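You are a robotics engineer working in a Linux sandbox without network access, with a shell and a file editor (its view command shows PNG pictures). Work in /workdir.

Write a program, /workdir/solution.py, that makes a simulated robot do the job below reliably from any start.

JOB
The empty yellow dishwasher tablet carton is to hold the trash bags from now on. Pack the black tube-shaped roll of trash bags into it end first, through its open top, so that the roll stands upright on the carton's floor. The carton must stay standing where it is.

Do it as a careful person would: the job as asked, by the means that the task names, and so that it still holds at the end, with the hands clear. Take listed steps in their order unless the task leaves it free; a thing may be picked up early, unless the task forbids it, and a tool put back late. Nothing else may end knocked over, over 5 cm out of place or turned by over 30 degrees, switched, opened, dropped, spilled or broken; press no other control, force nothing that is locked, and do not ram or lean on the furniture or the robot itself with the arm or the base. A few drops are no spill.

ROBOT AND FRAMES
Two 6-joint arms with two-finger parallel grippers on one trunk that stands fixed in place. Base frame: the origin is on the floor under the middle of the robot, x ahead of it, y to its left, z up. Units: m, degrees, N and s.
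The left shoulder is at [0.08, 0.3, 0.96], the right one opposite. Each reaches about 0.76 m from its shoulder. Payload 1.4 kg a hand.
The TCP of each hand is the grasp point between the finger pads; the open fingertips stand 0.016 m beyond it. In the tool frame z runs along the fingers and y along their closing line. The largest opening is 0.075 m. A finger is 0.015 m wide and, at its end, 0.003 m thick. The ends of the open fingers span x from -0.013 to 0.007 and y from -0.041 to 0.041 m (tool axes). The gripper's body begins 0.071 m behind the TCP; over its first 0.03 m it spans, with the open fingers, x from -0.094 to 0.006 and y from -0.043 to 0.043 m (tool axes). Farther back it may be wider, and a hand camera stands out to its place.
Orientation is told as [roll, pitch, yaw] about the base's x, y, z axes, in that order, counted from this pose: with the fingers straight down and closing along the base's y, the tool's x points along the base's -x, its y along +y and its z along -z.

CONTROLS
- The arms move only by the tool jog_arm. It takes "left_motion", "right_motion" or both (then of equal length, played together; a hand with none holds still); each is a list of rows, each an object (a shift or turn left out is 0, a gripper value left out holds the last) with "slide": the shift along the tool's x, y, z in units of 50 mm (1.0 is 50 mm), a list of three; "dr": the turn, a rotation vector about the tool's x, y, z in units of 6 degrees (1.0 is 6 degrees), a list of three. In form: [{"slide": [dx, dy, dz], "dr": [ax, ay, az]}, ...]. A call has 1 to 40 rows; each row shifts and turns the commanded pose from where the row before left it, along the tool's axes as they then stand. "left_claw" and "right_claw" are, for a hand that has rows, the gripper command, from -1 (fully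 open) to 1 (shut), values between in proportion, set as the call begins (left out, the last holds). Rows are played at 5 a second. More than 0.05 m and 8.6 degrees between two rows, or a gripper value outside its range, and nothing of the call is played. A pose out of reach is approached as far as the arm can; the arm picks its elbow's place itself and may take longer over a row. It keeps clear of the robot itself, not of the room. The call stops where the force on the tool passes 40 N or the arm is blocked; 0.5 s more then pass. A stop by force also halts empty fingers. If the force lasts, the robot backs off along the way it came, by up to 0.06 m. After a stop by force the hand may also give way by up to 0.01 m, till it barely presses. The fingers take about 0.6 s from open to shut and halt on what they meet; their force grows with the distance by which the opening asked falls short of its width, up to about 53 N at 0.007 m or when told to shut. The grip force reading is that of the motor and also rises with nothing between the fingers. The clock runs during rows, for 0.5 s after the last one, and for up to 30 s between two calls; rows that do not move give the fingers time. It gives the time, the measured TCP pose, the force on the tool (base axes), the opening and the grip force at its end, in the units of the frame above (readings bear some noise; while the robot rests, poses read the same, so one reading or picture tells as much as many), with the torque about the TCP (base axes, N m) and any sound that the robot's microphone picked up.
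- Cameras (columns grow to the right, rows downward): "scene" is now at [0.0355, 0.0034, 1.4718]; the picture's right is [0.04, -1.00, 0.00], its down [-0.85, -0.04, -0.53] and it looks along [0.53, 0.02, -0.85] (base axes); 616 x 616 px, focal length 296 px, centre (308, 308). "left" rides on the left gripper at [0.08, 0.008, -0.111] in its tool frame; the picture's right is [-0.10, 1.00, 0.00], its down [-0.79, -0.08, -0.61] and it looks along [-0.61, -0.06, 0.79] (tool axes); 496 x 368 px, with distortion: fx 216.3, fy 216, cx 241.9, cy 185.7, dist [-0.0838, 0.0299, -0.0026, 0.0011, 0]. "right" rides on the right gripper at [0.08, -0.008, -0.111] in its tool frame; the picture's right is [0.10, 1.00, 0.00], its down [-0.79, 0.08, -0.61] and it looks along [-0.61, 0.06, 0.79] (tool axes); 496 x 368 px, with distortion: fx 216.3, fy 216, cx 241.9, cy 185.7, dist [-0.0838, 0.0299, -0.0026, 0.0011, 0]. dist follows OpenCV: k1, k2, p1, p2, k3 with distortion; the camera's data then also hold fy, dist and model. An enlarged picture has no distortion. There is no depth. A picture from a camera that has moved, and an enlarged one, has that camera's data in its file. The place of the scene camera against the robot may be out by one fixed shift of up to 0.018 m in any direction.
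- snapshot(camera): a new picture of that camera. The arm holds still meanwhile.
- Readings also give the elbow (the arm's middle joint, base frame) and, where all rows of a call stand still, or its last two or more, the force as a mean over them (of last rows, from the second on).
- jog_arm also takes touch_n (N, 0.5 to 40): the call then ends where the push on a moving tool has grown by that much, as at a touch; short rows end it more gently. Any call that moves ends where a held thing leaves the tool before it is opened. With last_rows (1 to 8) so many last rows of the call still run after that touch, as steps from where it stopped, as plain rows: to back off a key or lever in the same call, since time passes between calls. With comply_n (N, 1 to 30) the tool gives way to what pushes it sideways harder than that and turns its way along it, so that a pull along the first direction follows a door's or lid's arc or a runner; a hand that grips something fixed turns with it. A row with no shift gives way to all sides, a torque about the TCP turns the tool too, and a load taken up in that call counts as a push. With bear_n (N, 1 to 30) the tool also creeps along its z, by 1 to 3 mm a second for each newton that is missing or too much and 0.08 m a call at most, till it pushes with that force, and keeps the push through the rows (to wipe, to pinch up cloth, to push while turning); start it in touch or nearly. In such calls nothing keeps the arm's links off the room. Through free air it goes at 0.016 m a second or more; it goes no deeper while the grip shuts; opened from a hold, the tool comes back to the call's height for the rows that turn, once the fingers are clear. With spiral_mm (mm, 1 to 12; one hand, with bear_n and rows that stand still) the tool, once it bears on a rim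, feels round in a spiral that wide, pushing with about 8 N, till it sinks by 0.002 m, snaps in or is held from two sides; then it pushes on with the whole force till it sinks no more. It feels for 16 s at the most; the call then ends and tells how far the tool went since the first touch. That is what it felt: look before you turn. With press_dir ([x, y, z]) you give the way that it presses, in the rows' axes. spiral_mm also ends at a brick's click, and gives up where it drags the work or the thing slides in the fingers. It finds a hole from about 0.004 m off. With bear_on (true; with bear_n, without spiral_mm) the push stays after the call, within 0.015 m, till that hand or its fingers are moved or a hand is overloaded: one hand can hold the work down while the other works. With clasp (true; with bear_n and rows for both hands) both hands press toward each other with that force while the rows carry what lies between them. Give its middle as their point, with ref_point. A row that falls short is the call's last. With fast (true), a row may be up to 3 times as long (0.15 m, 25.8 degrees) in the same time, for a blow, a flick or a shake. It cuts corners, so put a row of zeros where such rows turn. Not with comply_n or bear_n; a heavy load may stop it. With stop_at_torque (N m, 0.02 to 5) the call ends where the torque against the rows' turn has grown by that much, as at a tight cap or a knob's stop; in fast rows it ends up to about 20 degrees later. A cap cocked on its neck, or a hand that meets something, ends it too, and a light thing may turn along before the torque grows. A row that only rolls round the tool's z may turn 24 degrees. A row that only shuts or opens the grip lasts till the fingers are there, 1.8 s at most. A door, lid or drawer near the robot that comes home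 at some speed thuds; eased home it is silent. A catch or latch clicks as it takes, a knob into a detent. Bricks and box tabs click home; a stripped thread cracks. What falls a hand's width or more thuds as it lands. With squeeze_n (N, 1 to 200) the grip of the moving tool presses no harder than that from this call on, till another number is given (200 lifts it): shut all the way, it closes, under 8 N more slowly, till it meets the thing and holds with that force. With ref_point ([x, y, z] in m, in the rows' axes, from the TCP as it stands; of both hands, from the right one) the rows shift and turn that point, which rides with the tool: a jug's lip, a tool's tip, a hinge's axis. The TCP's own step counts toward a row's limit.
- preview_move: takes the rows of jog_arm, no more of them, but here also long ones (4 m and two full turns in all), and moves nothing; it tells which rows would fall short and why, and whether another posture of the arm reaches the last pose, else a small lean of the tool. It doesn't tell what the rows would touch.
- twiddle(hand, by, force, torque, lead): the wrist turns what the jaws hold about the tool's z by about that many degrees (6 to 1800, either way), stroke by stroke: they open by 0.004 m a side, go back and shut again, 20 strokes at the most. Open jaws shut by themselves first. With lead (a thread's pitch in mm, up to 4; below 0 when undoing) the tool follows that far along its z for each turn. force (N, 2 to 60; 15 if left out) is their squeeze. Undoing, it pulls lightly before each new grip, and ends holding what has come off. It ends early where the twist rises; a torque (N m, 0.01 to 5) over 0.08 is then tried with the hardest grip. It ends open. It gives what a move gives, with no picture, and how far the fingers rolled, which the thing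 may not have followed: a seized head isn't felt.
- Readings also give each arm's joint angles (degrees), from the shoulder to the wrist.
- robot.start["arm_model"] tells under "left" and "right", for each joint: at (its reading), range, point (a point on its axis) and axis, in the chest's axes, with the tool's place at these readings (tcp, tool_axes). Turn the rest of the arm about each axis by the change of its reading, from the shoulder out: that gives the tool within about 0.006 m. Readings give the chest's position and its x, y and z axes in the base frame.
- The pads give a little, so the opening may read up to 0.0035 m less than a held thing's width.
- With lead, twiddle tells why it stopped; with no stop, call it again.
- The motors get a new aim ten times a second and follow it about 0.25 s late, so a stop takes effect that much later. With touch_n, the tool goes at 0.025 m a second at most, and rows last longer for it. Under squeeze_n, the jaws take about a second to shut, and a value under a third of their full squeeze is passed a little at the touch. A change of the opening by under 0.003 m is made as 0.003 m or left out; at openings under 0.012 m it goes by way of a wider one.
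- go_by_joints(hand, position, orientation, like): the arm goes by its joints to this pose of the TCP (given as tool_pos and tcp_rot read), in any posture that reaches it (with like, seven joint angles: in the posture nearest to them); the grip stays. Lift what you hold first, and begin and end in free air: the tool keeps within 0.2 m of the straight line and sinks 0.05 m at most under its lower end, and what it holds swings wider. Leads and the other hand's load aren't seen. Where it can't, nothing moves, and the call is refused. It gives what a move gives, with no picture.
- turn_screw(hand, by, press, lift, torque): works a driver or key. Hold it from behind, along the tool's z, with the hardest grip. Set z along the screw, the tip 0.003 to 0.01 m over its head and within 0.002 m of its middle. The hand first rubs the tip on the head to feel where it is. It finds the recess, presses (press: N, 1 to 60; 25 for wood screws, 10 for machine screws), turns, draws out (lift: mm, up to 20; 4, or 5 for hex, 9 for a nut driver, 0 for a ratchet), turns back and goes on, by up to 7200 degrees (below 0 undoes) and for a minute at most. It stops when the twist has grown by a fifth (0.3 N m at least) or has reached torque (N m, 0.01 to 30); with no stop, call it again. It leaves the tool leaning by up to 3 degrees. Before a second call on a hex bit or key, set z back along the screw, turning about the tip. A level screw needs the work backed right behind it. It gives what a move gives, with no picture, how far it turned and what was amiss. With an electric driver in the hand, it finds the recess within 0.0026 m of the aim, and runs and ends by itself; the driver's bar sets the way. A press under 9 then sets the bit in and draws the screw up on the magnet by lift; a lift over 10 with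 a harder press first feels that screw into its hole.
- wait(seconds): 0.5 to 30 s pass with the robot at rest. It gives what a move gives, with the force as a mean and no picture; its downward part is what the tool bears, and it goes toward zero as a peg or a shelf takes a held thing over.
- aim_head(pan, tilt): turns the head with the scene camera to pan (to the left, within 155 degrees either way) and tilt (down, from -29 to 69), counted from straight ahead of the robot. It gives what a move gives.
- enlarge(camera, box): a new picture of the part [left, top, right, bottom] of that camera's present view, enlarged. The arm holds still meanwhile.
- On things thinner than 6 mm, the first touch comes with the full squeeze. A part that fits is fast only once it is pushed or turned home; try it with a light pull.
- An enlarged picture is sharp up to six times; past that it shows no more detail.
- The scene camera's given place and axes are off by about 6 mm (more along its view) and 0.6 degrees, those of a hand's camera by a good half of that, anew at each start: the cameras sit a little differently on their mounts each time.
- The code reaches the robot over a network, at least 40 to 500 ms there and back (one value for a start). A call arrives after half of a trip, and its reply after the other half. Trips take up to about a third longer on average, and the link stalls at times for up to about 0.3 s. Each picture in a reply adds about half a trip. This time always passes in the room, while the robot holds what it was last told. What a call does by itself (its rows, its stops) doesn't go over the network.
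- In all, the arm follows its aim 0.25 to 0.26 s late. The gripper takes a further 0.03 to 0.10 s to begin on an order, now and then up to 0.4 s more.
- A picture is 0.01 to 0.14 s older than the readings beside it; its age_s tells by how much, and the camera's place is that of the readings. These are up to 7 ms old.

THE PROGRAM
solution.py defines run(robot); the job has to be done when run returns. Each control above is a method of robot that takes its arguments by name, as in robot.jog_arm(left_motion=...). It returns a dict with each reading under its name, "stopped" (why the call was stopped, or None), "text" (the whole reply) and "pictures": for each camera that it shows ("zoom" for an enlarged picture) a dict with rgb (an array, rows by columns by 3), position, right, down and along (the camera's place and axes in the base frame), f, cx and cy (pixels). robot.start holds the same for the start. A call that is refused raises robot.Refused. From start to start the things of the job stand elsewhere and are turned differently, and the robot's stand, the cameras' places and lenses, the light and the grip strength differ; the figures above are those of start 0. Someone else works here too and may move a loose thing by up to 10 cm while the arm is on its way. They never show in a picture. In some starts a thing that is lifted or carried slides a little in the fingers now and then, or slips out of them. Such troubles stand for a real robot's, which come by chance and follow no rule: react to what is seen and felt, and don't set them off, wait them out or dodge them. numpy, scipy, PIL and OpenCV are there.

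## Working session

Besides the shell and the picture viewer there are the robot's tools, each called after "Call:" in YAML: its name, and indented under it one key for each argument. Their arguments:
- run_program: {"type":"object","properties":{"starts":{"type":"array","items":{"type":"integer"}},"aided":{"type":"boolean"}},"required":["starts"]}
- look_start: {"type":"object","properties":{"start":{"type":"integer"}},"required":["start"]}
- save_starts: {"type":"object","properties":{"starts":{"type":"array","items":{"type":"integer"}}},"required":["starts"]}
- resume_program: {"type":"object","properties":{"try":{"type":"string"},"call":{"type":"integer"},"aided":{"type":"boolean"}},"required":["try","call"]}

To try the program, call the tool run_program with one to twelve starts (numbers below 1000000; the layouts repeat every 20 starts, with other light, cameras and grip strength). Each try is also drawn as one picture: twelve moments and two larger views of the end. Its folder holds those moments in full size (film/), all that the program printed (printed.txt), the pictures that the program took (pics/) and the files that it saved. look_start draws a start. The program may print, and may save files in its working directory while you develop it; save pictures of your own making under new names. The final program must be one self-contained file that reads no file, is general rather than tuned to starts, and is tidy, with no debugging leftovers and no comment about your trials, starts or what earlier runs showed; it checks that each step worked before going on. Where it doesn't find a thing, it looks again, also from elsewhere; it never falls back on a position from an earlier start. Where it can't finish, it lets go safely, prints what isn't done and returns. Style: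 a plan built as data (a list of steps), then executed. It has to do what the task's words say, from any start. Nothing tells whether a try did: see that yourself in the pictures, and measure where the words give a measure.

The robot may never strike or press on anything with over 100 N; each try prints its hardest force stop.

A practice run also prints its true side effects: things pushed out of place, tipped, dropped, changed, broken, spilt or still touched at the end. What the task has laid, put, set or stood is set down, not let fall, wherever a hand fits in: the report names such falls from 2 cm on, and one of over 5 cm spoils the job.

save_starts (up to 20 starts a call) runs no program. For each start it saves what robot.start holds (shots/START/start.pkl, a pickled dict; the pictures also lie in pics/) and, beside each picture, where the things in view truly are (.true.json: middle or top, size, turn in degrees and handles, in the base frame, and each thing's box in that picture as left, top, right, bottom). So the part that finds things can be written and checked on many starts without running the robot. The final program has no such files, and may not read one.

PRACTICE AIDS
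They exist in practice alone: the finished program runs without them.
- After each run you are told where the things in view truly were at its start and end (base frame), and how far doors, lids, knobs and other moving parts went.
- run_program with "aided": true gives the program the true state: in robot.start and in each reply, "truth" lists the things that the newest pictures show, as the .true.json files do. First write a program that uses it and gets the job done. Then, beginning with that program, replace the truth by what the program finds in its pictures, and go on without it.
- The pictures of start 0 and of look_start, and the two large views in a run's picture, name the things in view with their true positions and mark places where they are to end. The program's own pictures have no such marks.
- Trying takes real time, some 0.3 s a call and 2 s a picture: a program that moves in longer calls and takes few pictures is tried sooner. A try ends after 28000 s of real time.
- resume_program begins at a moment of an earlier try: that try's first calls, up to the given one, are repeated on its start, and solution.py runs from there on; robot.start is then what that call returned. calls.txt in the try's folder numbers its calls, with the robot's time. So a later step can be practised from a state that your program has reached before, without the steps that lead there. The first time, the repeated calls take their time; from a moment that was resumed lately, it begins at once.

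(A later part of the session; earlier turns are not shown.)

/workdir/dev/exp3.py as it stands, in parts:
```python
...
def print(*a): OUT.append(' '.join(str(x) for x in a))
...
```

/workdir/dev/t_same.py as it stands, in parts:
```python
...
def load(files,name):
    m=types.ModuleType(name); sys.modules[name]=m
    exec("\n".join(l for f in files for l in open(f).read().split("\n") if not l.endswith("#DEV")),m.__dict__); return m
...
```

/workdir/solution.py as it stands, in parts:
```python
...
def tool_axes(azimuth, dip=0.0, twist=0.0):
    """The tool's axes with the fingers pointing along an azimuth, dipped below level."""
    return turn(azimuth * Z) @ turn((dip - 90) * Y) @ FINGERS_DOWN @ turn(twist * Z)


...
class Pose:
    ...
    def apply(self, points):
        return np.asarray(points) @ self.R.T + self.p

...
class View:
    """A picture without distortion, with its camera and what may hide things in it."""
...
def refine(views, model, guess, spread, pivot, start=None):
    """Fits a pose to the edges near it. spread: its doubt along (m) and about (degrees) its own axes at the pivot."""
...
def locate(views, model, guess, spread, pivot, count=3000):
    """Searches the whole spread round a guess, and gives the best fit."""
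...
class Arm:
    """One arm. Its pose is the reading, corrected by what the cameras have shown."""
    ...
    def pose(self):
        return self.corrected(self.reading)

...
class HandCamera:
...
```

Call:
run_program:
  starts: [20010,31011,42012,53013,64014,75015,86016,97017,108018,219019,330020,441003]

```text
start 20010: the program ran to its end; ended at 89 s after 67 calls; force stops 0; side effects: none; picture: runs/018_start20010/film.png
truly, at the start (base frame, m): roll of trash bags middle [0.533, 0.205, 1.005], turned -150.0 degrees; tab box top [0.471, -0.096, 0.913], turned -79.0 degrees; dishwasher tablet box middle [0.471, -0.096, 0.997], turned -79.0 degrees; cutlery drawer middle [0.619, -0.197, 0.758], slid to 0.0 (shut 0.0, open 0.42); wide utensil drawer middle [0.615, 0.418, 0.756], slid to 0.0 (shut 0.0, open 0.42); mug middle [0.705, -0.39, 0.957], turned -130.0 degrees; tumbler middle [0.71, -0.185, 0.956], turned -90.0 degrees
truly, at the end (base frame, m): roll of trash bags middle [0.469, -0.079, 1.008], turned -179.0 degrees; dishwasher tablet box middle [0.471, -0.096, 0.997], turned -79.0 degrees
truly, parts that move: cutlery drawer slides from 0 (shut) to 420 (open) mm: 0 at the start, 0 to 0 on the way, 0 at the end; wide utensil drawer slides from 0 (shut) to 420 (open) mm: 0 at the start, 0 to 0 on the way, 0 at the end
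Done: the roll stands in the carton.

start 31011: the program ran to its end; ended at 89 s after 70 calls; force stops 0; side effects: none; picture: runs/018_start31011/film.png
truly, at the start (base frame, m): roll of trash bags middle [0.573, 0.059, 1.005], turned 115.0 degrees; tab box top [0.417, -0.126, 0.913], turned -73.0 degrees; dishwasher tablet box middle [0.417, -0.126, 0.997], turned -73.0 degrees; cutlery drawer middle [0.569, -0.197, 0.758], slid to 0.0 (shut 0.0, open 0.42); wide utensil drawer middle [0.565, 0.418, 0.756], slid to 0.0 (shut 0.0, open 0.42); mug middle [0.655, -0.39, 0.957], turned -130.0 degrees; tumbler middle [0.66, -0.185, 0.956], turned -90.0 degrees; side plate middle [0.713, 0.34, 0.92], turned -90.0 degrees; mug middle [0.73, -0.27, 0.957], turned 140.0 degrees; potato middle [0.685, 0.085, 0.939], turned -70.0 degrees; spoon middle [0.705, 0.197, 0.919], turned -10.0 degrees
truly, at the end (base frame, m): roll of trash bags middle [0.411, -0.107, 1.008], turned 88.0 degrees; tab box top [0.417, -0.126, 0.913], turned -73.0 degrees; dishwasher tablet box middle [0.417, -0.126, 0.997], turned -73.0 degrees
truly, parts that move: cutlery drawer slides from 0 (shut) to 420 (open) mm: 0 at the start, 0 to 0 on the way, 0 at the end; wide utensil drawer slides from 0 (shut) to 420 (open) mm: 0 at the start, 0 to 0 on the way, 0 at the end
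Done: the roll stands in the carton.

start 42012: the program ran to its end; ended at 101 s after 60 calls; force stops 0; side effects: none; picture: runs/018_start42012/film.png
truly, at the start (base frame, m): roll of trash bags middle [0.431, 0.132, 1.005], turned 154.0 degrees; tab box top [0.452, -0.055, 0.913], turned -167.0 degrees; dishwasher tablet box middle [0.452, -0.055, 0.997], turned -167.0 degrees; cutlery drawer middle [0.569, -0.147, 0.758], slid to 0.0 (shut 0.0, open 0.42); wide utensil drawer middle [0.565, 0.468, 0.756], slid to 0.0 (shut 0.0, open 0.42); mug middle [0.655, -0.34, 0.957], turned -130.0 degrees; tumbler middle [0.66, -0.135, 0.956], turned -90.0 degrees; potato middle [0.685, 0.135, 0.939], turned -70.0 degrees; side plate middle [0.713, 0.39, 0.92], turned -90.0 degrees; spoon middle [0.705, 0.247, 0.919], turned -10.0 degrees; mug middle [0.73, -0.22, 0.957], turned 140.0 degrees
truly, at the end (base frame, m): roll of trash bags middle [0.443, -0.057, 1.008], turned 130.0 degrees; tab box top [0.452, -0.055, 0.913], turned -167.0 degrees; dishwasher tablet box middle [0.452, -0.055, 0.997], turned -167.0 degrees
truly, parts that move: cutlery drawer slides from 0 (shut) to 420 (open) mm: 0 at the start, 0 to 0 on the way, 0 at the end; wide utensil drawer slides from 0 (shut) to 420 (open) mm: 0 at the start, 0 to 0 on the way, 0 at the end
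Done: the roll stands in the carton.

start 53013: the program ran to its end; ended at 90 s after 65 calls; force stops 0; side effects: none; picture: runs/018_start53013/film.png
truly, at the start (base frame, m): roll of trash bags middle [0.551, 0.244, 1.005], turned -68.0 degrees; tab box top [0.46, -0.025, 0.913], turned -130.0 degrees; dishwasher tablet box middle [0.46, -0.025, 0.997], turned -130.0 degrees; cutlery drawer middle [0.569, -0.097, 0.758], slid to 0.0 (shut 0.0, open 0.42); mug middle [0.655, -0.29, 0.957], turned -130.0 degrees; wide utensil drawer middle [0.565, 0.518, 0.756], slid to 0.0 (shut 0.0, open 0.42); potato middle [0.685, 0.185, 0.939], turned -70.0 degrees; tumbler middle [0.66, -0.085, 0.956], turned -90.0 degrees; cucumber end middle [0.675, 0.085, 0.933], turned -90.0 degrees; spoon middle [0.705, 0.297, 0.919], turned -10.0 degrees; side plate middle [0.713, 0.44, 0.92], turned -90.0 degrees
truly, at the end (base frame, m): roll of trash bags middle [0.461, -0.024, 1.008], turned -100.0 degrees; dishwasher tablet box middle [0.46, -0.025, 0.997], turned -130.0 degrees
truly, parts that move: cutlery drawer slides from 0 (shut) to 420 (open) mm: 0 at the start, 0 to 0 on the way, 0 at the end; wide utensil drawer slides from 0 (shut) to 420 (open) mm: 0 at the start, 0 to 0 on the way, 0 at the end
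Done: the roll stands in the carton.

start 64014: the program ran to its end; ended at 110 s after 73 calls; force stops 0; side effects: none; picture: runs/018_start64014/film.png
truly, at the start (base frame, m): roll of trash bags middle [0.581, 0.064, 1.005], turned 79.0 degrees; tab box top [0.447, -0.179, 0.913], turned -81.0 degrees; dishwasher tablet box middle [0.447, -0.179, 0.997], turned -81.0 degrees; cutlery drawer middle [0.569, -0.197, 0.758], slid to 0.0 (shut 0.0, open 0.42); wide utensil drawer middle [0.565, 0.418, 0.756], slid to 0.0 (shut 0.0, open 0.42); mug middle [0.655, -0.39, 0.957], turned -130.0 degrees; tumbler middle [0.66, -0.185, 0.956], turned -90.0 degrees; side plate middle [0.713, 0.34, 0.92], turned -90.0 degrees; mug middle [0.73, -0.27, 0.957], turned 140.0 degrees; potato middle [0.685, 0.085, 0.939], turned -70.0 degrees; spoon middle [0.705, 0.197, 0.919], turned -10.0 degrees
truly, at the end (base frame, m): roll of trash bags middle [0.445, -0.184, 1.008], turned 76.0 degrees; dishwasher tablet box middle [0.447, -0.179, 0.997], turned -81.0 degrees
truly, parts that move: cutlery drawer slides from 0 (shut) to 420 (open) mm: 0 at the start, 0 to 0 on the way, 0 at the end; wide utensil drawer slides from 0 (shut) to 420 (open) mm: 0 at the start, 0 to 0 on the way, 0 at the end
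Done: the roll stands in the carton.

start 75015: the program ran to its end; ended at 85 s after 63 calls; force stops 0; side effects: none; picture: runs/018_start75015/film.png
truly, at the start (base frame, m): roll of trash bags middle [0.518, 0.194, 1.005], turned -94.0 degrees; tab box top [0.505, -0.074, 0.913], turned 120.0 degrees; dishwasher tablet box middle [0.505, -0.074, 0.997], turned 120.0 degrees; cutlery drawer middle [0.569, -0.147, 0.758], slid to 0.0 (shut 0.0, open 0.42); wide utensil drawer middle [0.565, 0.468, 0.756], slid to 0.0 (shut 0.0, open 0.42); mug middle [0.655, -0.34, 0.957], turned -130.0 degrees; tumbler middle [0.66, -0.135, 0.956], turned -90.0 degrees; potato middle [0.685, 0.135, 0.939], turned -70.0 degrees; side plate middle [0.713, 0.39, 0.92], turned -90.0 degrees; spoon middle [0.705, 0.247, 0.919], turned -10.0 degrees; mug middle [0.73, -0.22, 0.957], turned 140.0 degrees
truly, at the end (base frame, m): roll of trash bags middle [0.498, -0.058, 1.008], turned -122.0 degrees; tab box top [0.505, -0.074, 0.913], turned 120.0 degrees; dishwasher tablet box middle [0.505, -0.074, 0.997], turned 120.0 degrees
truly, parts that move: cutlery drawer slides from 0 (shut) to 420 (open) mm: 0 at the start, 0 to 0 on the way, 0 at the end; wide utensil drawer slides from 0 (shut) to 420 (open) mm: 0 at the start, 0 to 0 on the way, 0 at the end
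Done: the roll stands in the carton.

start 86016: the program ran to its end; ended at 100 s after 64 calls; force stops 0; side effects: none; picture: runs/018_start86016/film.png
truly, at the start (base frame, m): roll of trash bags middle [0.561, 0.098, 1.005], turned -120.0 degrees; tab box top [0.472, -0.06, 0.913], turned 19.0 degrees; dishwasher tablet box middle [0.472, -0.06, 0.997], turned 19.0 degrees; cutlery drawer middle [0.569, -0.147, 0.758], slid to 0.0 (shut 0.0, open 0.42); wide utensil drawer middle [0.565, 0.468, 0.756], slid to 0.0 (shut 0.0, open 0.42); mug middle [0.655, -0.34, 0.957], turned -130.0 degrees; tumbler middle [0.66, -0.135, 0.956], turned -90.0 degrees; potato middle [0.685, 0.135, 0.939], turned -70.0 degrees; side plate middle [0.713, 0.39, 0.92], turned -90.0 degrees; spoon middle [0.705, 0.247, 0.919], turned -10.0 degrees; mug middle [0.73, -0.22, 0.957], turned 140.0 degrees
truly, at the end (base frame, m): roll of trash bags middle [0.466, -0.059, 1.008], turned -139.0 degrees; dishwasher tablet box middle [0.472, -0.06, 0.997], turned 19.0 degrees; mug middle [0.655, -0.34, 0.957], turned -130.0 degrees
truly, parts that move: cutlery drawer slides from 0 (shut) to 420 (open) mm: 0 at the start, 0 to 0 on the way, 0 at the end; wide utensil drawer slides from 0 (shut) to 420 (open) mm: 0 at the start, 0 to 0 on the way, 0 at the end
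Done: the roll stands in the carton.

start 97017: the program ran to its end; ended at 111 s after 66 calls; force stops 0; side effects: none; picture: runs/018_start97017/film.png
truly, at the start (base frame, m): roll of trash bags middle [0.558, 0.214, 1.005], turned 102.0 degrees; tab box top [0.519, -0.053, 0.913], turned 161.0 degrees; dishwasher tablet box middle [0.519, -0.053, 0.997], turned 161.0 degrees; cutlery drawer middle [0.619, -0.097, 0.758], slid to 0.0 (shut 0.0, open 0.42); wide utensil drawer middle [0.615, 0.518, 0.756], slid to 0.0 (shut 0.0, open 0.42); mug middle [0.705, -0.29, 0.957], turned -130.0 degrees; potato middle [0.735, 0.185, 0.939], turned -70.0 degrees
truly, at the end (base frame, m): roll of trash bags middle [0.499, -0.045, 1.008], turned 74.0 degrees; tab box top [0.519, -0.053, 0.913], turned 161.0 degrees; dishwasher tablet box middle [0.519, -0.053, 0.997], turned 161.0 degrees
truly, parts that move: cutlery drawer slides from 0 (shut) to 420 (open) mm: 0 at the start, 0 to 0 on the way, 0 at the end; wide utensil drawer slides from 0 (shut) to 420 (open) mm: 0 at the start, 0 to 0 on the way, 0 at the end
Done: the roll stands in the carton.

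start 108018: the program ran to its end; ended at 83 s after 59 calls; force stops 0; side effects: none; picture: runs/018_start108018/film.png
truly, at the start (base frame, m): roll of trash bags middle [0.416, 0.123, 1.005], turned -158.0 degrees; wide utensil drawer middle [0.515, 0.418, 0.756], slid to 0.0 (shut 0.0, open 0.42); dishwasher tablet box middle [0.382, -0.132, 0.997], turned 68.0 degrees; side plate middle [0.663, 0.34, 0.92], turned -90.0 degrees; mug middle [0.605, -0.39, 0.957], turned -130.0 degrees; potato middle [0.635, 0.085, 0.939], turned -70.0 degrees; spoon middle [0.655, 0.197, 0.919], turned -10.0 degrees
truly, at the end (base frame, m): roll of trash bags middle [0.385, -0.122, 1.008], turned 177.0 degrees; dishwasher tablet box middle [0.382, -0.132, 0.997], turned 68.0 degrees; mug middle [0.605, -0.39, 0.957], turned -130.0 degrees; tumbler middle [0.61, -0.185, 0.956], turned -90.0 degrees
truly, parts that move: wide utensil drawer slides from 0 (shut) to 420 (open) mm: 0 at the start, 0 to 0 on the way, 0 at the end; cutlery drawer slides from 0 (shut) to 420 (open) mm: 0 at the start, 0 to 0 on the way, 0 at the end
Done: the roll stands in the carton.

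start 219019: the program ran to its end; ended at 96 s after 65 calls; force stops 0; side effects: none; picture: runs/018_start219019/film.png
truly, at the start (base frame, m): roll of trash bags middle [0.565, 0.215, 1.005], turned 175.0 degrees; dishwasher tablet box middle [0.414, -0.098, 0.997], turned 42.0 degrees; cutlery drawer middle [0.569, -0.147, 0.758], slid to 0.0 (shut 0.0, open 0.42); wide utensil drawer middle [0.565, 0.468, 0.756], slid to 0.0 (shut 0.0, open 0.42); mug middle [0.655, -0.34, 0.957], turned -130.0 degrees; tumbler middle [0.66, -0.135, 0.956], turned -90.0 degrees; potato middle [0.685, 0.135, 0.939], turned -70.0 degrees; side plate middle [0.713, 0.39, 0.92], turned -90.0 degrees; spoon middle [0.705, 0.247, 0.919], turned -10.0 degrees; mug middle [0.73, -0.22, 0.957], turned 140.0 degrees
truly, at the end (base frame, m): roll of trash bags middle [0.419, -0.1, 1.008], turned 136.0 degrees; dishwasher tablet box middle [0.414, -0.098, 0.997], turned 42.0 degrees; mug middle [0.655, -0.34, 0.957], turned -130.0 degrees
truly, parts that move: cutlery drawer slides from 0 (shut) to 420 (open) mm: 0 at the start, 0 to 0 on the way, 0 at the end; wide utensil drawer slides from 0 (shut) to 420 (open) mm: 0 at the start, 0 to 0 on the way, 0 at the end
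Done: the roll stands in the carton.

start 330020: the program ran to its end; ended at 91 s after 64 calls; force stops 0; side effects: none; picture: runs/018_start330020/film.png
truly, at the start (base frame, m): roll of trash bags middle [0.434, 0.14, 1.005], turned -46.0 degrees; tab box top [0.429, 0.007, 0.913], turned 129.0 degrees; dishwasher tablet box middle [0.429, 0.007, 0.997], turned 129.0 degrees; potato middle [0.635, 0.185, 0.939], turned -70.0 degrees; cucumber end middle [0.625, 0.085, 0.933], turned -90.0 degrees; spoon middle [0.655, 0.297, 0.919], turned -10.0 degrees; side plate middle [0.663, 0.44, 0.92], turned -90.0 degrees; wide utensil drawer middle [0.515, 0.518, 0.756], slid to 0.0 (shut 0.0, open 0.42); mug middle [0.605, -0.29, 0.957], turned -130.0 degrees; plastic board middle [0.68, 0.11, 0.915], turned -90.0 degrees; potato middle [0.71, 0.165, 0.939], turned -20.0 degrees; carrot top middle [0.65, 0.04, 0.933], turned -90.0 degrees
truly, at the end (base frame, m): roll of trash bags middle [0.418, 0.022, 1.008], turned -47.0 degrees; tab box top [0.429, 0.007, 0.913], turned 129.0 degrees; dishwasher tablet box middle [0.429, 0.007, 0.997], turned 129.0 degrees; mug middle [0.605, -0.29, 0.957], turned -130.0 degrees
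truly, parts that move: wide utensil drawer slides from 0 (shut) to 420 (open) mm: 0 at the start, 0 to 0 on the way, 0 at the end; cutlery drawer slides from 0 (shut) to 420 (open) mm: 0 at the start, 0 to 0 on the way, 0 at the end
Done: the roll stands in the carton.

start 441003: the program ran to its end; ended at 97 s after 69 calls; force stops 0; side effects: none; picture: runs/018_start441003/film.png
truly, at the start (base frame, m): roll of trash bags middle [0.447, 0.099, 1.005], turned -7.0 degrees; tab box top [0.553, -0.061, 0.913], turned 9.0 degrees; dishwasher tablet box middle [0.553, -0.061, 0.997], turned 9.0 degrees; cutlery drawer middle [0.619, -0.147, 0.758], slid to 0.0 (shut 0.0, open 0.42); wide utensil drawer middle [0.615, 0.468, 0.756], slid to 0.0 (shut 0.0, open 0.42); mug middle [0.705, -0.34, 0.957], turned -130.0 degrees; tumbler middle [0.71, -0.135, 0.956], turned -90.0 degrees
truly, at the end (base frame, m): roll of trash bags middle [0.536, -0.065, 1.008], turned -23.0 degrees; tab box top [0.553, -0.061, 0.913], turned 9.0 degrees; dishwasher tablet box middle [0.553, -0.061, 0.997], turned 9.0 degrees
truly, parts that move: cutlery drawer slides from 0 (shut) to 420 (open) mm: 0 at the start, 0 to 0 on the way, 0 at the end; wide utensil drawer slides from 0 (shut) to 420 (open) mm: 0 at the start, 0 to 0 on the way, 0 at the end
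Done: the roll stands in the carton.
```

View /workdir/runs/018_start64014/film.png

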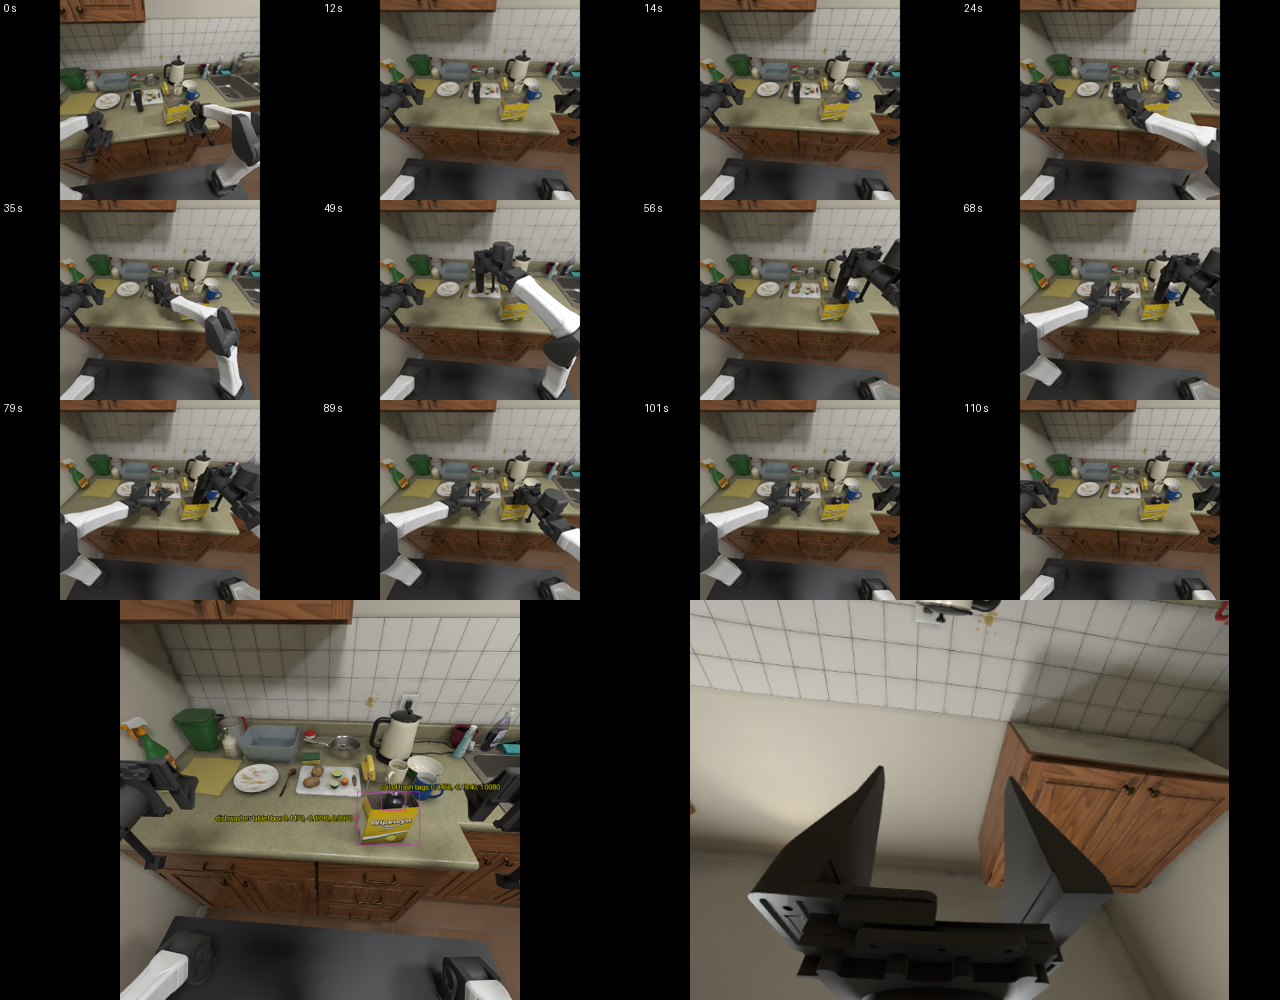

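Call:
run_program:
  starts: [552001,663002,774004,885005,996006,17007,28008,39009,140103,251114,362005,473012]

```text
start 552001: the program ran to its end; ended at 121 s after 75 calls; force stops 0; side effects: none; picture: runs/019_start552001/film.png
truly, at the start (base frame, m): roll of trash bags middle [0.47, 0.281, 1.005], turned -5.0 degrees; tab box top [0.44, -0.057, 0.913], turned 124.0 degrees; dishwasher tablet box middle [0.44, -0.057, 0.997], turned 124.0 degrees; wide utensil drawer middle [0.565, 0.518, 0.756], slid to 0.0 (shut 0.0, open 0.42); cutlery drawer middle [0.569, -0.097, 0.758], slid to 0.0 (shut 0.0, open 0.42); mug middle [0.655, -0.29, 0.957], turned -130.0 degrees; tumbler middle [0.66, -0.085, 0.956], turned -90.0 degrees
truly, at the end (base frame, m): roll of trash bags middle [0.433, -0.044, 1.008], turned -47.0 degrees; tab box top [0.44, -0.057, 0.913], turned 124.0 degrees; dishwasher tablet box middle [0.44, -0.057, 0.997], turned 124.0 degrees
truly, parts that move: wide utensil drawer slides from 0 (shut) to 420 (open) mm: 0 at the start, 0 to 0 on the way, 0 at the end; cutlery drawer slides from 0 (shut) to 420 (open) mm: 0 at the start, 0 to 0 on the way, 0 at the end
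Done: the roll stands in the carton.

start 663002: the program ran to its end; ended at 86 s after 68 calls; force stops 0; side effects: none; picture: runs/019_start663002/film.png
truly, at the start (base frame, m): roll of trash bags middle [0.485, 0.121, 1.005], turned -49.0 degrees; tab box top [0.422, -0.085, 0.913], turned -47.0 degrees; dishwasher tablet box middle [0.422, -0.085, 0.997], turned -47.0 degrees; cutlery drawer middle [0.569, -0.147, 0.758], slid to 0.0 (shut 0.0, open 0.42); wide utensil drawer middle [0.565, 0.468, 0.756], slid to 0.0 (shut 0.0, open 0.42); mug middle [0.655, -0.34, 0.957], turned -130.0 degrees; tumbler middle [0.66, -0.135, 0.956], turned -90.0 degrees; potato middle [0.685, 0.135, 0.939], turned -70.0 degrees; side plate middle [0.713, 0.39, 0.92], turned -90.0 degrees; spoon middle [0.705, 0.247, 0.919], turned -10.0 degrees; mug middle [0.73, -0.22, 0.957], turned 140.0 degrees
truly, at the end (base frame, m): roll of trash bags middle [0.411, -0.071, 1.008], turned -73.0 degrees; tab box top [0.422, -0.085, 0.913], turned -46.0 degrees; dishwasher tablet box middle [0.422, -0.085, 0.997], turned -46.0 degrees
truly, parts that move: cutlery drawer slides from 0 (shut) to 420 (open) mm: 0 at the start, 0 to 0 on the way, 0 at the end; wide utensil drawer slides from 0 (shut) to 420 (open) mm: 0 at the start, 0 to 0 on the way, 0 at the end
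Done: the roll stands in the carton.

start 774004: the program ran to its end; ended at 100 s after 66 calls; force stops 0; side effects: none; picture: runs/019_start774004/film.png
truly, at the start (base frame, m): roll of trash bags middle [0.46, 0.25, 1.005], turned 174.0 degrees; tab box top [0.506, -0.098, 0.913], turned -10.0 degrees; dishwasher tablet box middle [0.506, -0.098, 0.997], turned -10.0 degrees; wide utensil drawer middle [0.565, 0.468, 0.756], slid to 0.0 (shut 0.0, open 0.42); cutlery drawer middle [0.569, -0.147, 0.758], slid to 0.0 (shut 0.0, open 0.42); mug middle [0.655, -0.34, 0.957], turned -130.0 degrees; tumbler middle [0.66, -0.135, 0.956], turned -90.0 degrees; side plate middle [0.713, 0.39, 0.92], turned -90.0 degrees; mug middle [0.73, -0.22, 0.957], turned 140.0 degrees
truly, at the end (base frame, m): roll of trash bags middle [0.491, -0.094, 1.008], turned 143.0 degrees; tab box top [0.506, -0.098, 0.913], turned -10.0 degrees; dishwasher tablet box middle [0.506, -0.098, 0.997], turned -10.0 degrees
truly, parts that move: wide utensil drawer slides from 0 (shut) to 420 (open) mm: 0 at the start, 0 to 0 on the way, 0 at the end; cutlery drawer slides from 0 (shut) to 420 (open) mm: 0 at the start, 0 to 0 on the way, 0 at the end
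Done: the roll stands in the carton.

start 885005: the program ran to its end; ended at 91 s after 67 calls; force stops 0; side effects: none; picture: runs/019_start885005/film.png
truly, at the start (base frame, m): roll of trash bags middle [0.563, 0.018, 1.005], turned -94.0 degrees; tab box top [0.476, -0.06, 0.913], turned -90.0 degrees; cutlery drawer middle [0.569, -0.197, 0.758], slid to 0.0 (shut 0.0, open 0.42); dishwasher tablet box middle [0.476, -0.06, 0.997], turned -90.0 degrees; wide utensil drawer middle [0.565, 0.418, 0.756], slid to 0.0 (shut 0.0, open 0.42); mug middle [0.655, -0.39, 0.957], turned -130.0 degrees; tumbler middle [0.66, -0.185, 0.956], turned -90.0 degrees; side plate middle [0.713, 0.34, 0.92], turned -90.0 degrees; mug middle [0.73, -0.27, 0.957], turned 140.0 degrees; potato middle [0.685, 0.085, 0.939], turned -70.0 degrees; spoon middle [0.705, 0.197, 0.919], turned -10.0 degrees
truly, at the end (base frame, m): roll of trash bags middle [0.48, -0.047, 1.008], turned -47.0 degrees; dishwasher tablet box middle [0.476, -0.06, 0.997], turned -90.0 degrees
truly, parts that move: cutlery drawer slides from 0 (shut) to 420 (open) mm: 0 at the start, 0 to 0 on the way, 0 at the end; wide utensil drawer slides from 0 (shut) to 420 (open) mm: 0 at the start, 0 to 0 on the way, 0 at the end
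Done: the roll stands in the carton.

start 996006: the program ran to its end; ended at 92 s after 72 calls; force stops 0; side effects: none; picture: runs/019_start996006/film.png
truly, at the start (base frame, m): roll of trash bags middle [0.508, 0.3, 1.005], turned -47.0 degrees; tab box top [0.539, 0.057, 0.913], turned 80.0 degrees; dishwasher tablet box middle [0.539, 0.057, 0.997], turned 80.0 degrees; cutlery drawer middle [0.569, -0.097, 0.758], slid to 0.0 (shut 0.0, open 0.42); mug middle [0.655, -0.29, 0.957], turned -130.0 degrees; wide utensil drawer middle [0.565, 0.518, 0.756], slid to 0.0 (shut 0.0, open 0.42); potato middle [0.685, 0.185, 0.939], turned -70.0 degrees; tumbler middle [0.66, -0.085, 0.956], turned -90.0 degrees; cucumber end middle [0.675, 0.085, 0.933], turned -90.0 degrees; spoon middle [0.705, 0.297, 0.919], turned -10.0 degrees; side plate middle [0.713, 0.44, 0.92], turned -90.0 degrees
truly, at the end (base frame, m): roll of trash bags middle [0.541, 0.065, 1.008], turned -74.0 degrees; tab box top [0.539, 0.057, 0.913], turned 80.0 degrees; dishwasher tablet box middle [0.539, 0.057, 0.997], turned 80.0 degrees; mug middle [0.655, -0.29, 0.957], turned -130.0 degrees
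truly, parts that move: cutlery drawer slides from 0 (shut) to 420 (open) mm: 0 at the start, 0 to 0 on the way, 0 at the end; wide utensil drawer slides from 0 (shut) to 420 (open) mm: 0 at the start, 0 to 0 on the way, 0 at the end
Done: the roll stands in the carton.

start 17007: the program ran to its end; ended at 112 s after 75 calls; force stops 0; side effects: none; picture: runs/019_start17007/film.png
truly, at the start (base frame, m): roll of trash bags middle [0.454, 0.072, 1.005], turned 62.0 degrees; dishwasher tablet box middle [0.422, -0.141, 0.997], turned -127.0 degrees; cutlery drawer middle [0.569, -0.197, 0.758], slid to 0.0 (shut 0.0, open 0.42); wide utensil drawer middle [0.565, 0.418, 0.756], slid to 0.0 (shut 0.0, open 0.42); mug middle [0.655, -0.39, 0.957], turned -130.0 degrees; tumbler middle [0.66, -0.185, 0.956], turned -90.0 degrees; side plate middle [0.713, 0.34, 0.92], turned -90.0 degrees; potato middle [0.685, 0.085, 0.939], turned -70.0 degrees; mug middle [0.73, -0.27, 0.957], turned 140.0 degrees; spoon middle [0.705, 0.197, 0.919], turned -10.0 degrees
truly, at the end (base frame, m): roll of trash bags middle [0.418, -0.138, 1.008], turned 42.0 degrees; dishwasher tablet box middle [0.422, -0.141, 0.997], turned -127.0 degrees; mug middle [0.655, -0.39, 0.957], turned -130.0 degrees
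truly, parts that move: cutlery drawer slides from 0 (shut) to 420 (open) mm: 0 at the start, 0 to 0 on the way, 0 at the end; wide utensil drawer slides from 0 (shut) to 420 (open) mm: 0 at the start, 0 to 0 on the way, 0 at the end
Done: the roll stands in the carton.

start 28008: the program ran to its end; ended at 89 s after 59 calls; force stops 0; side effects: none; picture: runs/019_start28008/film.png
truly, at the start (base frame, m): roll of trash bags middle [0.491, 0.071, 1.005], turned -49.0 degrees; tab box top [0.507, -0.065, 0.913], turned -177.0 degrees; cutlery drawer middle [0.569, -0.247, 0.758], slid to 0.0 (shut 0.0, open 0.42); wide utensil drawer middle [0.565, 0.368, 0.756], slid to 0.0 (shut 0.0, open 0.42); dishwasher tablet box middle [0.507, -0.065, 0.997], turned -177.0 degrees; tumbler middle [0.66, -0.235, 0.956], turned -90.0 degrees; mug middle [0.655, -0.44, 0.957], turned -130.0 degrees; side plate middle [0.713, 0.29, 0.92], turned -90.0 degrees; cucumber end middle [0.675, -0.065, 0.933], turned -90.0 degrees; carrot top middle [0.7, -0.11, 0.933], turned -90.0 degrees; mug middle [0.73, -0.32, 0.957], turned 140.0 degrees
truly, at the end (base frame, m): roll of trash bags middle [0.496, -0.062, 1.008], turned -62.0 degrees; tab box top [0.507, -0.065, 0.913], turned -177.0 degrees; dishwasher tablet box middle [0.507, -0.065, 0.997], turned -177.0 degrees
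truly, parts that move: cutlery drawer slides from 0 (shut) to 420 (open) mm: 0 at the start, 0 to 0 on the way, 0 at the end; wide utensil drawer slides from 0 (shut) to 420 (open) mm: 0 at the start, 0 to 0 on the way, 0 at the end
Done: the roll stands in the carton.

start 39009: the program ran to its end; ended at 97 s after 70 calls; force stops 0; side effects: none; picture: runs/019_start39009/film.png
truly, at the start (base frame, m): roll of trash bags middle [0.538, 0.203, 1.005], turned -47.0 degrees; tab box top [0.414, -0.074, 0.913], turned -114.0 degrees; dishwasher tablet box middle [0.414, -0.074, 0.997], turned -114.0 degrees; cutlery drawer middle [0.569, -0.097, 0.758], slid to 0.0 (shut 0.0, open 0.42); wide utensil drawer middle [0.565, 0.518, 0.756], slid to 0.0 (shut 0.0, open 0.42); mug middle [0.655, -0.29, 0.957], turned -130.0 degrees; potato middle [0.685, 0.185, 0.939], turned -70.0 degrees; tumbler middle [0.66, -0.085, 0.956], turned -90.0 degrees; cucumber end middle [0.675, 0.085, 0.933], turned -90.0 degrees; spoon middle [0.705, 0.297, 0.919], turned -10.0 degrees; side plate middle [0.713, 0.44, 0.92], turned -90.0 degrees
truly, at the end (base frame, m): roll of trash bags middle [0.423, -0.067, 1.008], turned -82.0 degrees; dishwasher tablet box middle [0.414, -0.074, 0.997], turned -114.0 degrees; mug middle [0.655, -0.29, 0.957], turned -130.0 degrees
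truly, parts that move: cutlery drawer slides from 0 (shut) to 420 (open) mm: 0 at the start, 0 to 0 on the way, 0 at the end; wide utensil drawer slides from 0 (shut) to 420 (open) mm: 0 at the start, 0 to 0 on the way, 0 at the end
Done: the roll stands in the carton.

start 140103: the program ran to its end; ended at 145 s after 107 calls; force stops 0; side effects: none; picture: runs/019_start140103/film.png
truly, at the start (base frame, m): roll of trash bags middle [0.447, 0.099, 1.005], turned -7.0 degrees; tab box top [0.553, -0.061, 0.913], turned 9.0 degrees; dishwasher tablet box middle [0.553, -0.061, 0.997], turned 9.0 degrees; cutlery drawer middle [0.619, -0.147, 0.758], slid to 0.0 (shut 0.0, open 0.42); wide utensil drawer middle [0.615, 0.468, 0.756], slid to 0.0 (shut 0.0, open 0.42); mug middle [0.705, -0.34, 0.957], turned -130.0 degrees; tumbler middle [0.71, -0.135, 0.956], turned -90.0 degrees
truly, at the end (base frame, m): roll of trash bags middle [0.538, -0.062, 1.008], turned -26.0 degrees; tab box top [0.553, -0.061, 0.913], turned 9.0 degrees; dishwasher tablet box middle [0.553, -0.061, 0.997], turned 9.0 degrees
truly, parts that move: cutlery drawer slides from 0 (shut) to 420 (open) mm: 0 at the start, 0 to 0 on the way, 0 at the end; wide utensil drawer slides from 0 (shut) to 420 (open) mm: 0 at the start, 0 to 0 on the way, 0 at the end
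Could not line the roll up with the opening: the roll does not come to rest over the opening.
Done: the roll stands in the carton.

start 251114: the program ran to its end; ended at 117 s after 81 calls; force stops 0; side effects: none; picture: runs/019_start251114/film.png
truly, at the start (base frame, m): roll of trash bags middle [0.581, 0.064, 1.005], turned 79.0 degrees; tab box top [0.447, -0.179, 0.913], turned -81.0 degrees; dishwasher tablet box middle [0.447, -0.179, 0.997], turned -81.0 degrees; cutlery drawer middle [0.569, -0.197, 0.758], slid to 0.0 (shut 0.0, open 0.42); wide utensil drawer middle [0.565, 0.418, 0.756], slid to 0.0 (shut 0.0, open 0.42); mug middle [0.655, -0.39, 0.957], turned -130.0 degrees; tumbler middle [0.66, -0.185, 0.956], turned -90.0 degrees; side plate middle [0.713, 0.34, 0.92], turned -90.0 degrees; potato middle [0.685, 0.085, 0.939], turned -70.0 degrees; mug middle [0.73, -0.27, 0.957], turned 140.0 degrees; spoon middle [0.705, 0.197, 0.919], turned -10.0 degrees
truly, at the end (base frame, m): roll of trash bags middle [0.446, -0.184, 1.008], turned 76.0 degrees; dishwasher tablet box middle [0.447, -0.179, 0.997], turned -81.0 degrees
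truly, parts that move: cutlery drawer slides from 0 (shut) to 420 (open) mm: 0 at the start, 0 to 0 on the way, 0 at the end; wide utensil drawer slides from 0 (shut) to 420 (open) mm: 0 at the start, 0 to 0 on the way, 0 at the end
Done: the roll stands in the carton.

start 362005: the program ran to its end; ended at 126 s after 74 calls; force stops 0; side effects: none; picture: runs/019_start362005/film.png
truly, at the start (base frame, m): roll of trash bags middle [0.563, 0.018, 1.005], turned -94.0 degrees; tab box top [0.476, -0.06, 0.913], turned -90.0 degrees; cutlery drawer middle [0.569, -0.197, 0.758], slid to 0.0 (shut 0.0, open 0.42); dishwasher tablet box middle [0.476, -0.06, 0.997], turned -90.0 degrees; wide utensil drawer middle [0.565, 0.418, 0.756], slid to 0.0 (shut 0.0, open 0.42); mug middle [0.655, -0.39, 0.957], turned -130.0 degrees; tumbler middle [0.66, -0.185, 0.956], turned -90.0 degrees; side plate middle [0.713, 0.34, 0.92], turned -90.0 degrees; potato middle [0.685, 0.085, 0.939], turned -70.0 degrees; mug middle [0.73, -0.27, 0.957], turned 140.0 degrees; spoon middle [0.705, 0.197, 0.919], turned -10.0 degrees
truly, at the end (base frame, m): roll of trash bags middle [0.474, -0.047, 1.008], turned -46.0 degrees; dishwasher tablet box middle [0.476, -0.06, 0.997], turned -90.0 degrees
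truly, parts that move: cutlery drawer slides from 0 (shut) to 420 (open) mm: 0 at the start, 0 to 0 on the way, 0 at the end; wide utensil drawer slides from 0 (shut) to 420 (open) mm: 0 at the start, 0 to 0 on the way, 0 at the end
Done: the roll stands in the carton.

start 473012: the program ran to its end; ended at 87 s after 58 calls; force stops 0; side effects: none; picture: runs/019_start473012/film.png
truly, at the start (base frame, m): roll of trash bags middle [0.431, 0.132, 1.005], turned 154.0 degrees; tab box top [0.452, -0.055, 0.913], turned -167.0 degrees; dishwasher tablet box middle [0.452, -0.055, 0.997], turned -167.0 degrees; cutlery drawer middle [0.569, -0.147, 0.758], slid to 0.0 (shut 0.0, open 0.42); wide utensil drawer middle [0.565, 0.468, 0.756], slid to 0.0 (shut 0.0, open 0.42); mug middle [0.655, -0.34, 0.957], turned -130.0 degrees; tumbler middle [0.66, -0.135, 0.956], turned -90.0 degrees; potato middle [0.685, 0.135, 0.939], turned -70.0 degrees; side plate middle [0.713, 0.39, 0.92], turned -90.0 degrees; spoon middle [0.705, 0.247, 0.919], turned -10.0 degrees; mug middle [0.73, -0.22, 0.957], turned 140.0 degrees
truly, at the end (base frame, m): roll of trash bags middle [0.441, -0.053, 1.008], turned 136.0 degrees; tab box top [0.452, -0.055, 0.913], turned -167.0 degrees; dishwasher tablet box middle [0.452, -0.055, 0.997], turned -167.0 degrees
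truly, parts that move: cutlery drawer slides from 0 (shut) to 420 (open) mm: 0 at the start, 0 to 0 on the way, 0 at the end; wide utensil drawer slides from 0 (shut) to 420 (open) mm: 0 at the start, 0 to 0 on the way, 0 at the end
Done: the roll stands in the carton.
```

```bash
cd /workdir && md5sum solution.py && ls runs/019_start140103/pics | head -8; ls runs/019_start140103/pics | wc -l; cat runs/019_start140103/pics/$(ls runs/019_start140103/pics | grep json | sed -n 30p) | head -c 700; echo; sed -n 1,200p runs/019_start140103/calls.txt | awk '{printf "%s:%s:%s ",$1,$2,$4}'
```

```text
0735fa5365fed0881d38b3d4df350b78  solution.py
000_left.json
000_left.png
000_right.json
000_right.png
000_scene.json
000_scene.png
007_scene.json
007_scene.png
118
{"position": [0.051, 0.0051, 1.4905], "right": [0.0519, -0.9987, 0.0], "down": [-0.718, -0.0373, -0.6951], "along": [0.6941, 0.0361, -0.719], "f": 936.1, "cx": 150.9, "cy": 443.1, "age_s": 0.023}
1:1.1:wait 2:6.0:jog_arm 3:10.9:jog_arm 4:12.1:aim_head 5:12.3:snapshot 6:12.8:enlarge 7:13.5:snapshot 8:14.0:enlarge 9:18.2:jog_arm 10:18.3:enlarge 11:18.6:snapshot 12:19.1:enlarge 13:20.5:enlarge 14:21.8:enlarge 15:24.7:jog_arm 16:24.8:enlarge 17:25.1:snapshot 18:25.6:enlarge 19:26.7:enlarge 20:27.9:snapshot 21:28.3:enlarge 22:29.1:enlarge 23:29.5:enlarge 24:32.0:jog_arm 25:33.0:jog_arm 26:33.2:enlarge 27:35.8:jog_arm 28:36.9:jog_arm 29:37.0:enlarge 30:39.4:jog_arm 31:39.5:enlarge 32:43.1:jog_arm 33:44.5:jog_arm 34:44.7:enlarge 35:45.4:enlarge 36:48.4:jog_arm 37:49.5:jog_arm 38:55.1:jog_arm 39:55.2:enlarge 40:55.9:enlarge 41:56.2:enlarge 42:59.6:jog_arm 43:60.7:jog_arm 44:60.9:enlarge 45:61.6:enlarge 46:61.9:enlarge 47:64.6:jog_arm 48:65.7:jog_arm 49:66.8:jog_arm 50:67.0:enlarge 51:67.7:enlarge 52:67.9:enlarge 53:70.3:jog_arm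 54:71.4:jog_arm 55:72.5:jog_arm 56:72.7:enlarge 57:73.4:enlarge 58:73.7:enlarge 59:76.1:jog_arm 60:77.2:jog_arm 61:78.2:jog_arm 62:78.5:enlarge 63:79.2:enlarge 64:79.6:enlarge 65:82.4:jog_arm 66:83.5:jog_arm 67:84.6:jog_arm 68:85.7:jog_arm 69:85.8:enlarge 70:86.6:enlarge 71:86.8:enlarge 72:89.5:wait 73:95.2:jog_arm 74:95.3:enlarge 75:96.5:jog_arm 76:101.9:jog_arm 77:102.0:enlarge 78:102.7:enlarge 79:103.0:enlarge 80:105.8:jog_arm 81:107.1:jog_arm 82:108.2:jog_arm 83:109.2:jog_arm 84:109.4:enlarge 85:110.0:enlarge 86:110.3:enlarge 87:113.7:jog_arm 88:113.9:enlarge 89:114.5:enlarge 90:114.8:enlarge 91:118.3:jog_arm 92:118.5:enlarge 93:119.2:enlarge 94:119.5:enlarge 95:123.1:jog_arm 96:124.2:jog_arm 97:124.4:enlarge 98:127.2:jog_arm 99:128.8:jog_arm 100:129.9:jog_arm 101:131.8:jog_arm 102:133.4:jog_arm 103:137.3:jog_arm 104:137.5:enlarge 105:137.8:enlarge 106:139.7:wait 107:145.3:jog_arm 
```

```bash
cd /workdir && cat > dev/slides_final.py <<'EOF'
import sys,glob,json,os,pickle,numpy as np
from multiprocessing import Pool
from PIL import Image
sys.path.insert(0,'/workdir')
import solution as S
st=pickle.load(open('shots/3/start.pkl','rb'))
class R: start=st
mount={s:S.HandCamera(R,S.Arm(R,s)).mount for s in('left','right')}
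def one(d):
    pics=[]
    for f in sorted(glob.glob(d+'/pics/*.json')):
        j=json.load(open(f)); j['name']=os.path.basename(f)[:-5]; j['rgb']=np.array(Image.open(f[:-5]+'.png').convert('RGB')); pics.append(j)
    hand=[p for p in pics if abs(p['position'][2]-1.49)>0.06 and not p['name'].startswith('000')]
    key=lambda p:(round(p['f']),round(p['cx']),round(p['cy']))
    k=key(hand[0]); grips=[p for p in hand if key(p)==k]
    up=next(i for i,p in enumerate(grips) if p['position'][2]>grips[0]['position'][2]+0.1 or p['position'][2]>1.17)
    grips=grips[up-1:]
    side='left' if grips[0]['position'][1]>0.08 else 'right'
    axes=S.tool_axes(0).T; guess=S.Pose(S.TOP_IN_HAND-axes@S.ROLL_TOP,axes)
    first=S.locate([S.View(grips[0],mount[side])],S.roll_outline,guess,[.012]*3+[3,3,0],S.ROLL_TOP,4000)
    g=first.pose; out=[]
    for p in grips[1:]:
        v=S.View(p,mount[side])
        kept=S.refine([v],S.roll_outline,g,[.0003]*3+[.1]*3,S.ROLL_TOP)
        slid=S.locate([v],S.roll_outline,g,[.012,0,.02,0,2,0],S.ROLL_TOP,1500)
        if slid.support>max(kept.support,.3)+.2:
            out.append((p['name'][:3],np.round((slid.pose.apply(S.ROLL_TOP)-g.apply(S.ROLL_TOP))*1000,1).tolist())); g=slid.pose
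    return d,side,len(grips),round(float(first.support),2),out
with Pool(4) as P:
    for r in P.map(one,sorted(glob.glob('runs/01[89]_*'))): print(*r)
EOF
python dev/slides_final.py
```

```text
runs/018_start108018 left 7 0.91 []
runs/018_start20010 left 8 0.92 [('041', [6.4, -0.0, -4.2]), ('057', [3.2, -0.0, -1.1])]
runs/018_start219019 left 7 0.89 []
runs/018_start31011 left 8 0.86 [('044', [3.9, -0.0, -7.1])]
runs/018_start330020 left 8 0.87 []
runs/018_start42012 left 7 0.88 []
runs/018_start441003 right 7 0.84 []
runs/018_start53013 left 8 0.94 []
runs/018_start64014 right 8 0.72 []
runs/018_start75015 left 7 0.91 [('040', [8.7, -0.0, 0.7])]
runs/018_start86016 left 7 0.91 [('055', [5.1, -0.0, -2.1])]
runs/018_start97017 left 7 0.84 []
runs/019_start140103 right 13 0.9 []
runs/019_start17007 left 8 0.79 []
runs/019_start251114 right 8 0.75 []
runs/019_start28008 left 7 0.87 []
runs/019_start362005 left 8 0.81 [('040', [2.3, 0.0, -9.3])]
runs/019_start39009 left 9 0.87 []
runs/019_start473012 left 7 0.95 []
runs/019_start552001 left 9 0.89 []
runs/019_start663002 left 8 0.97 []
runs/019_start774004 left 8 0.92 []
runs/019_start885005 left 7 0.85 [('066', [4.9, -0.0, -11.3])]
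runs/019_start996006 left 8 0.8 [('053', [3.7, -0.0, -1.0])]
```

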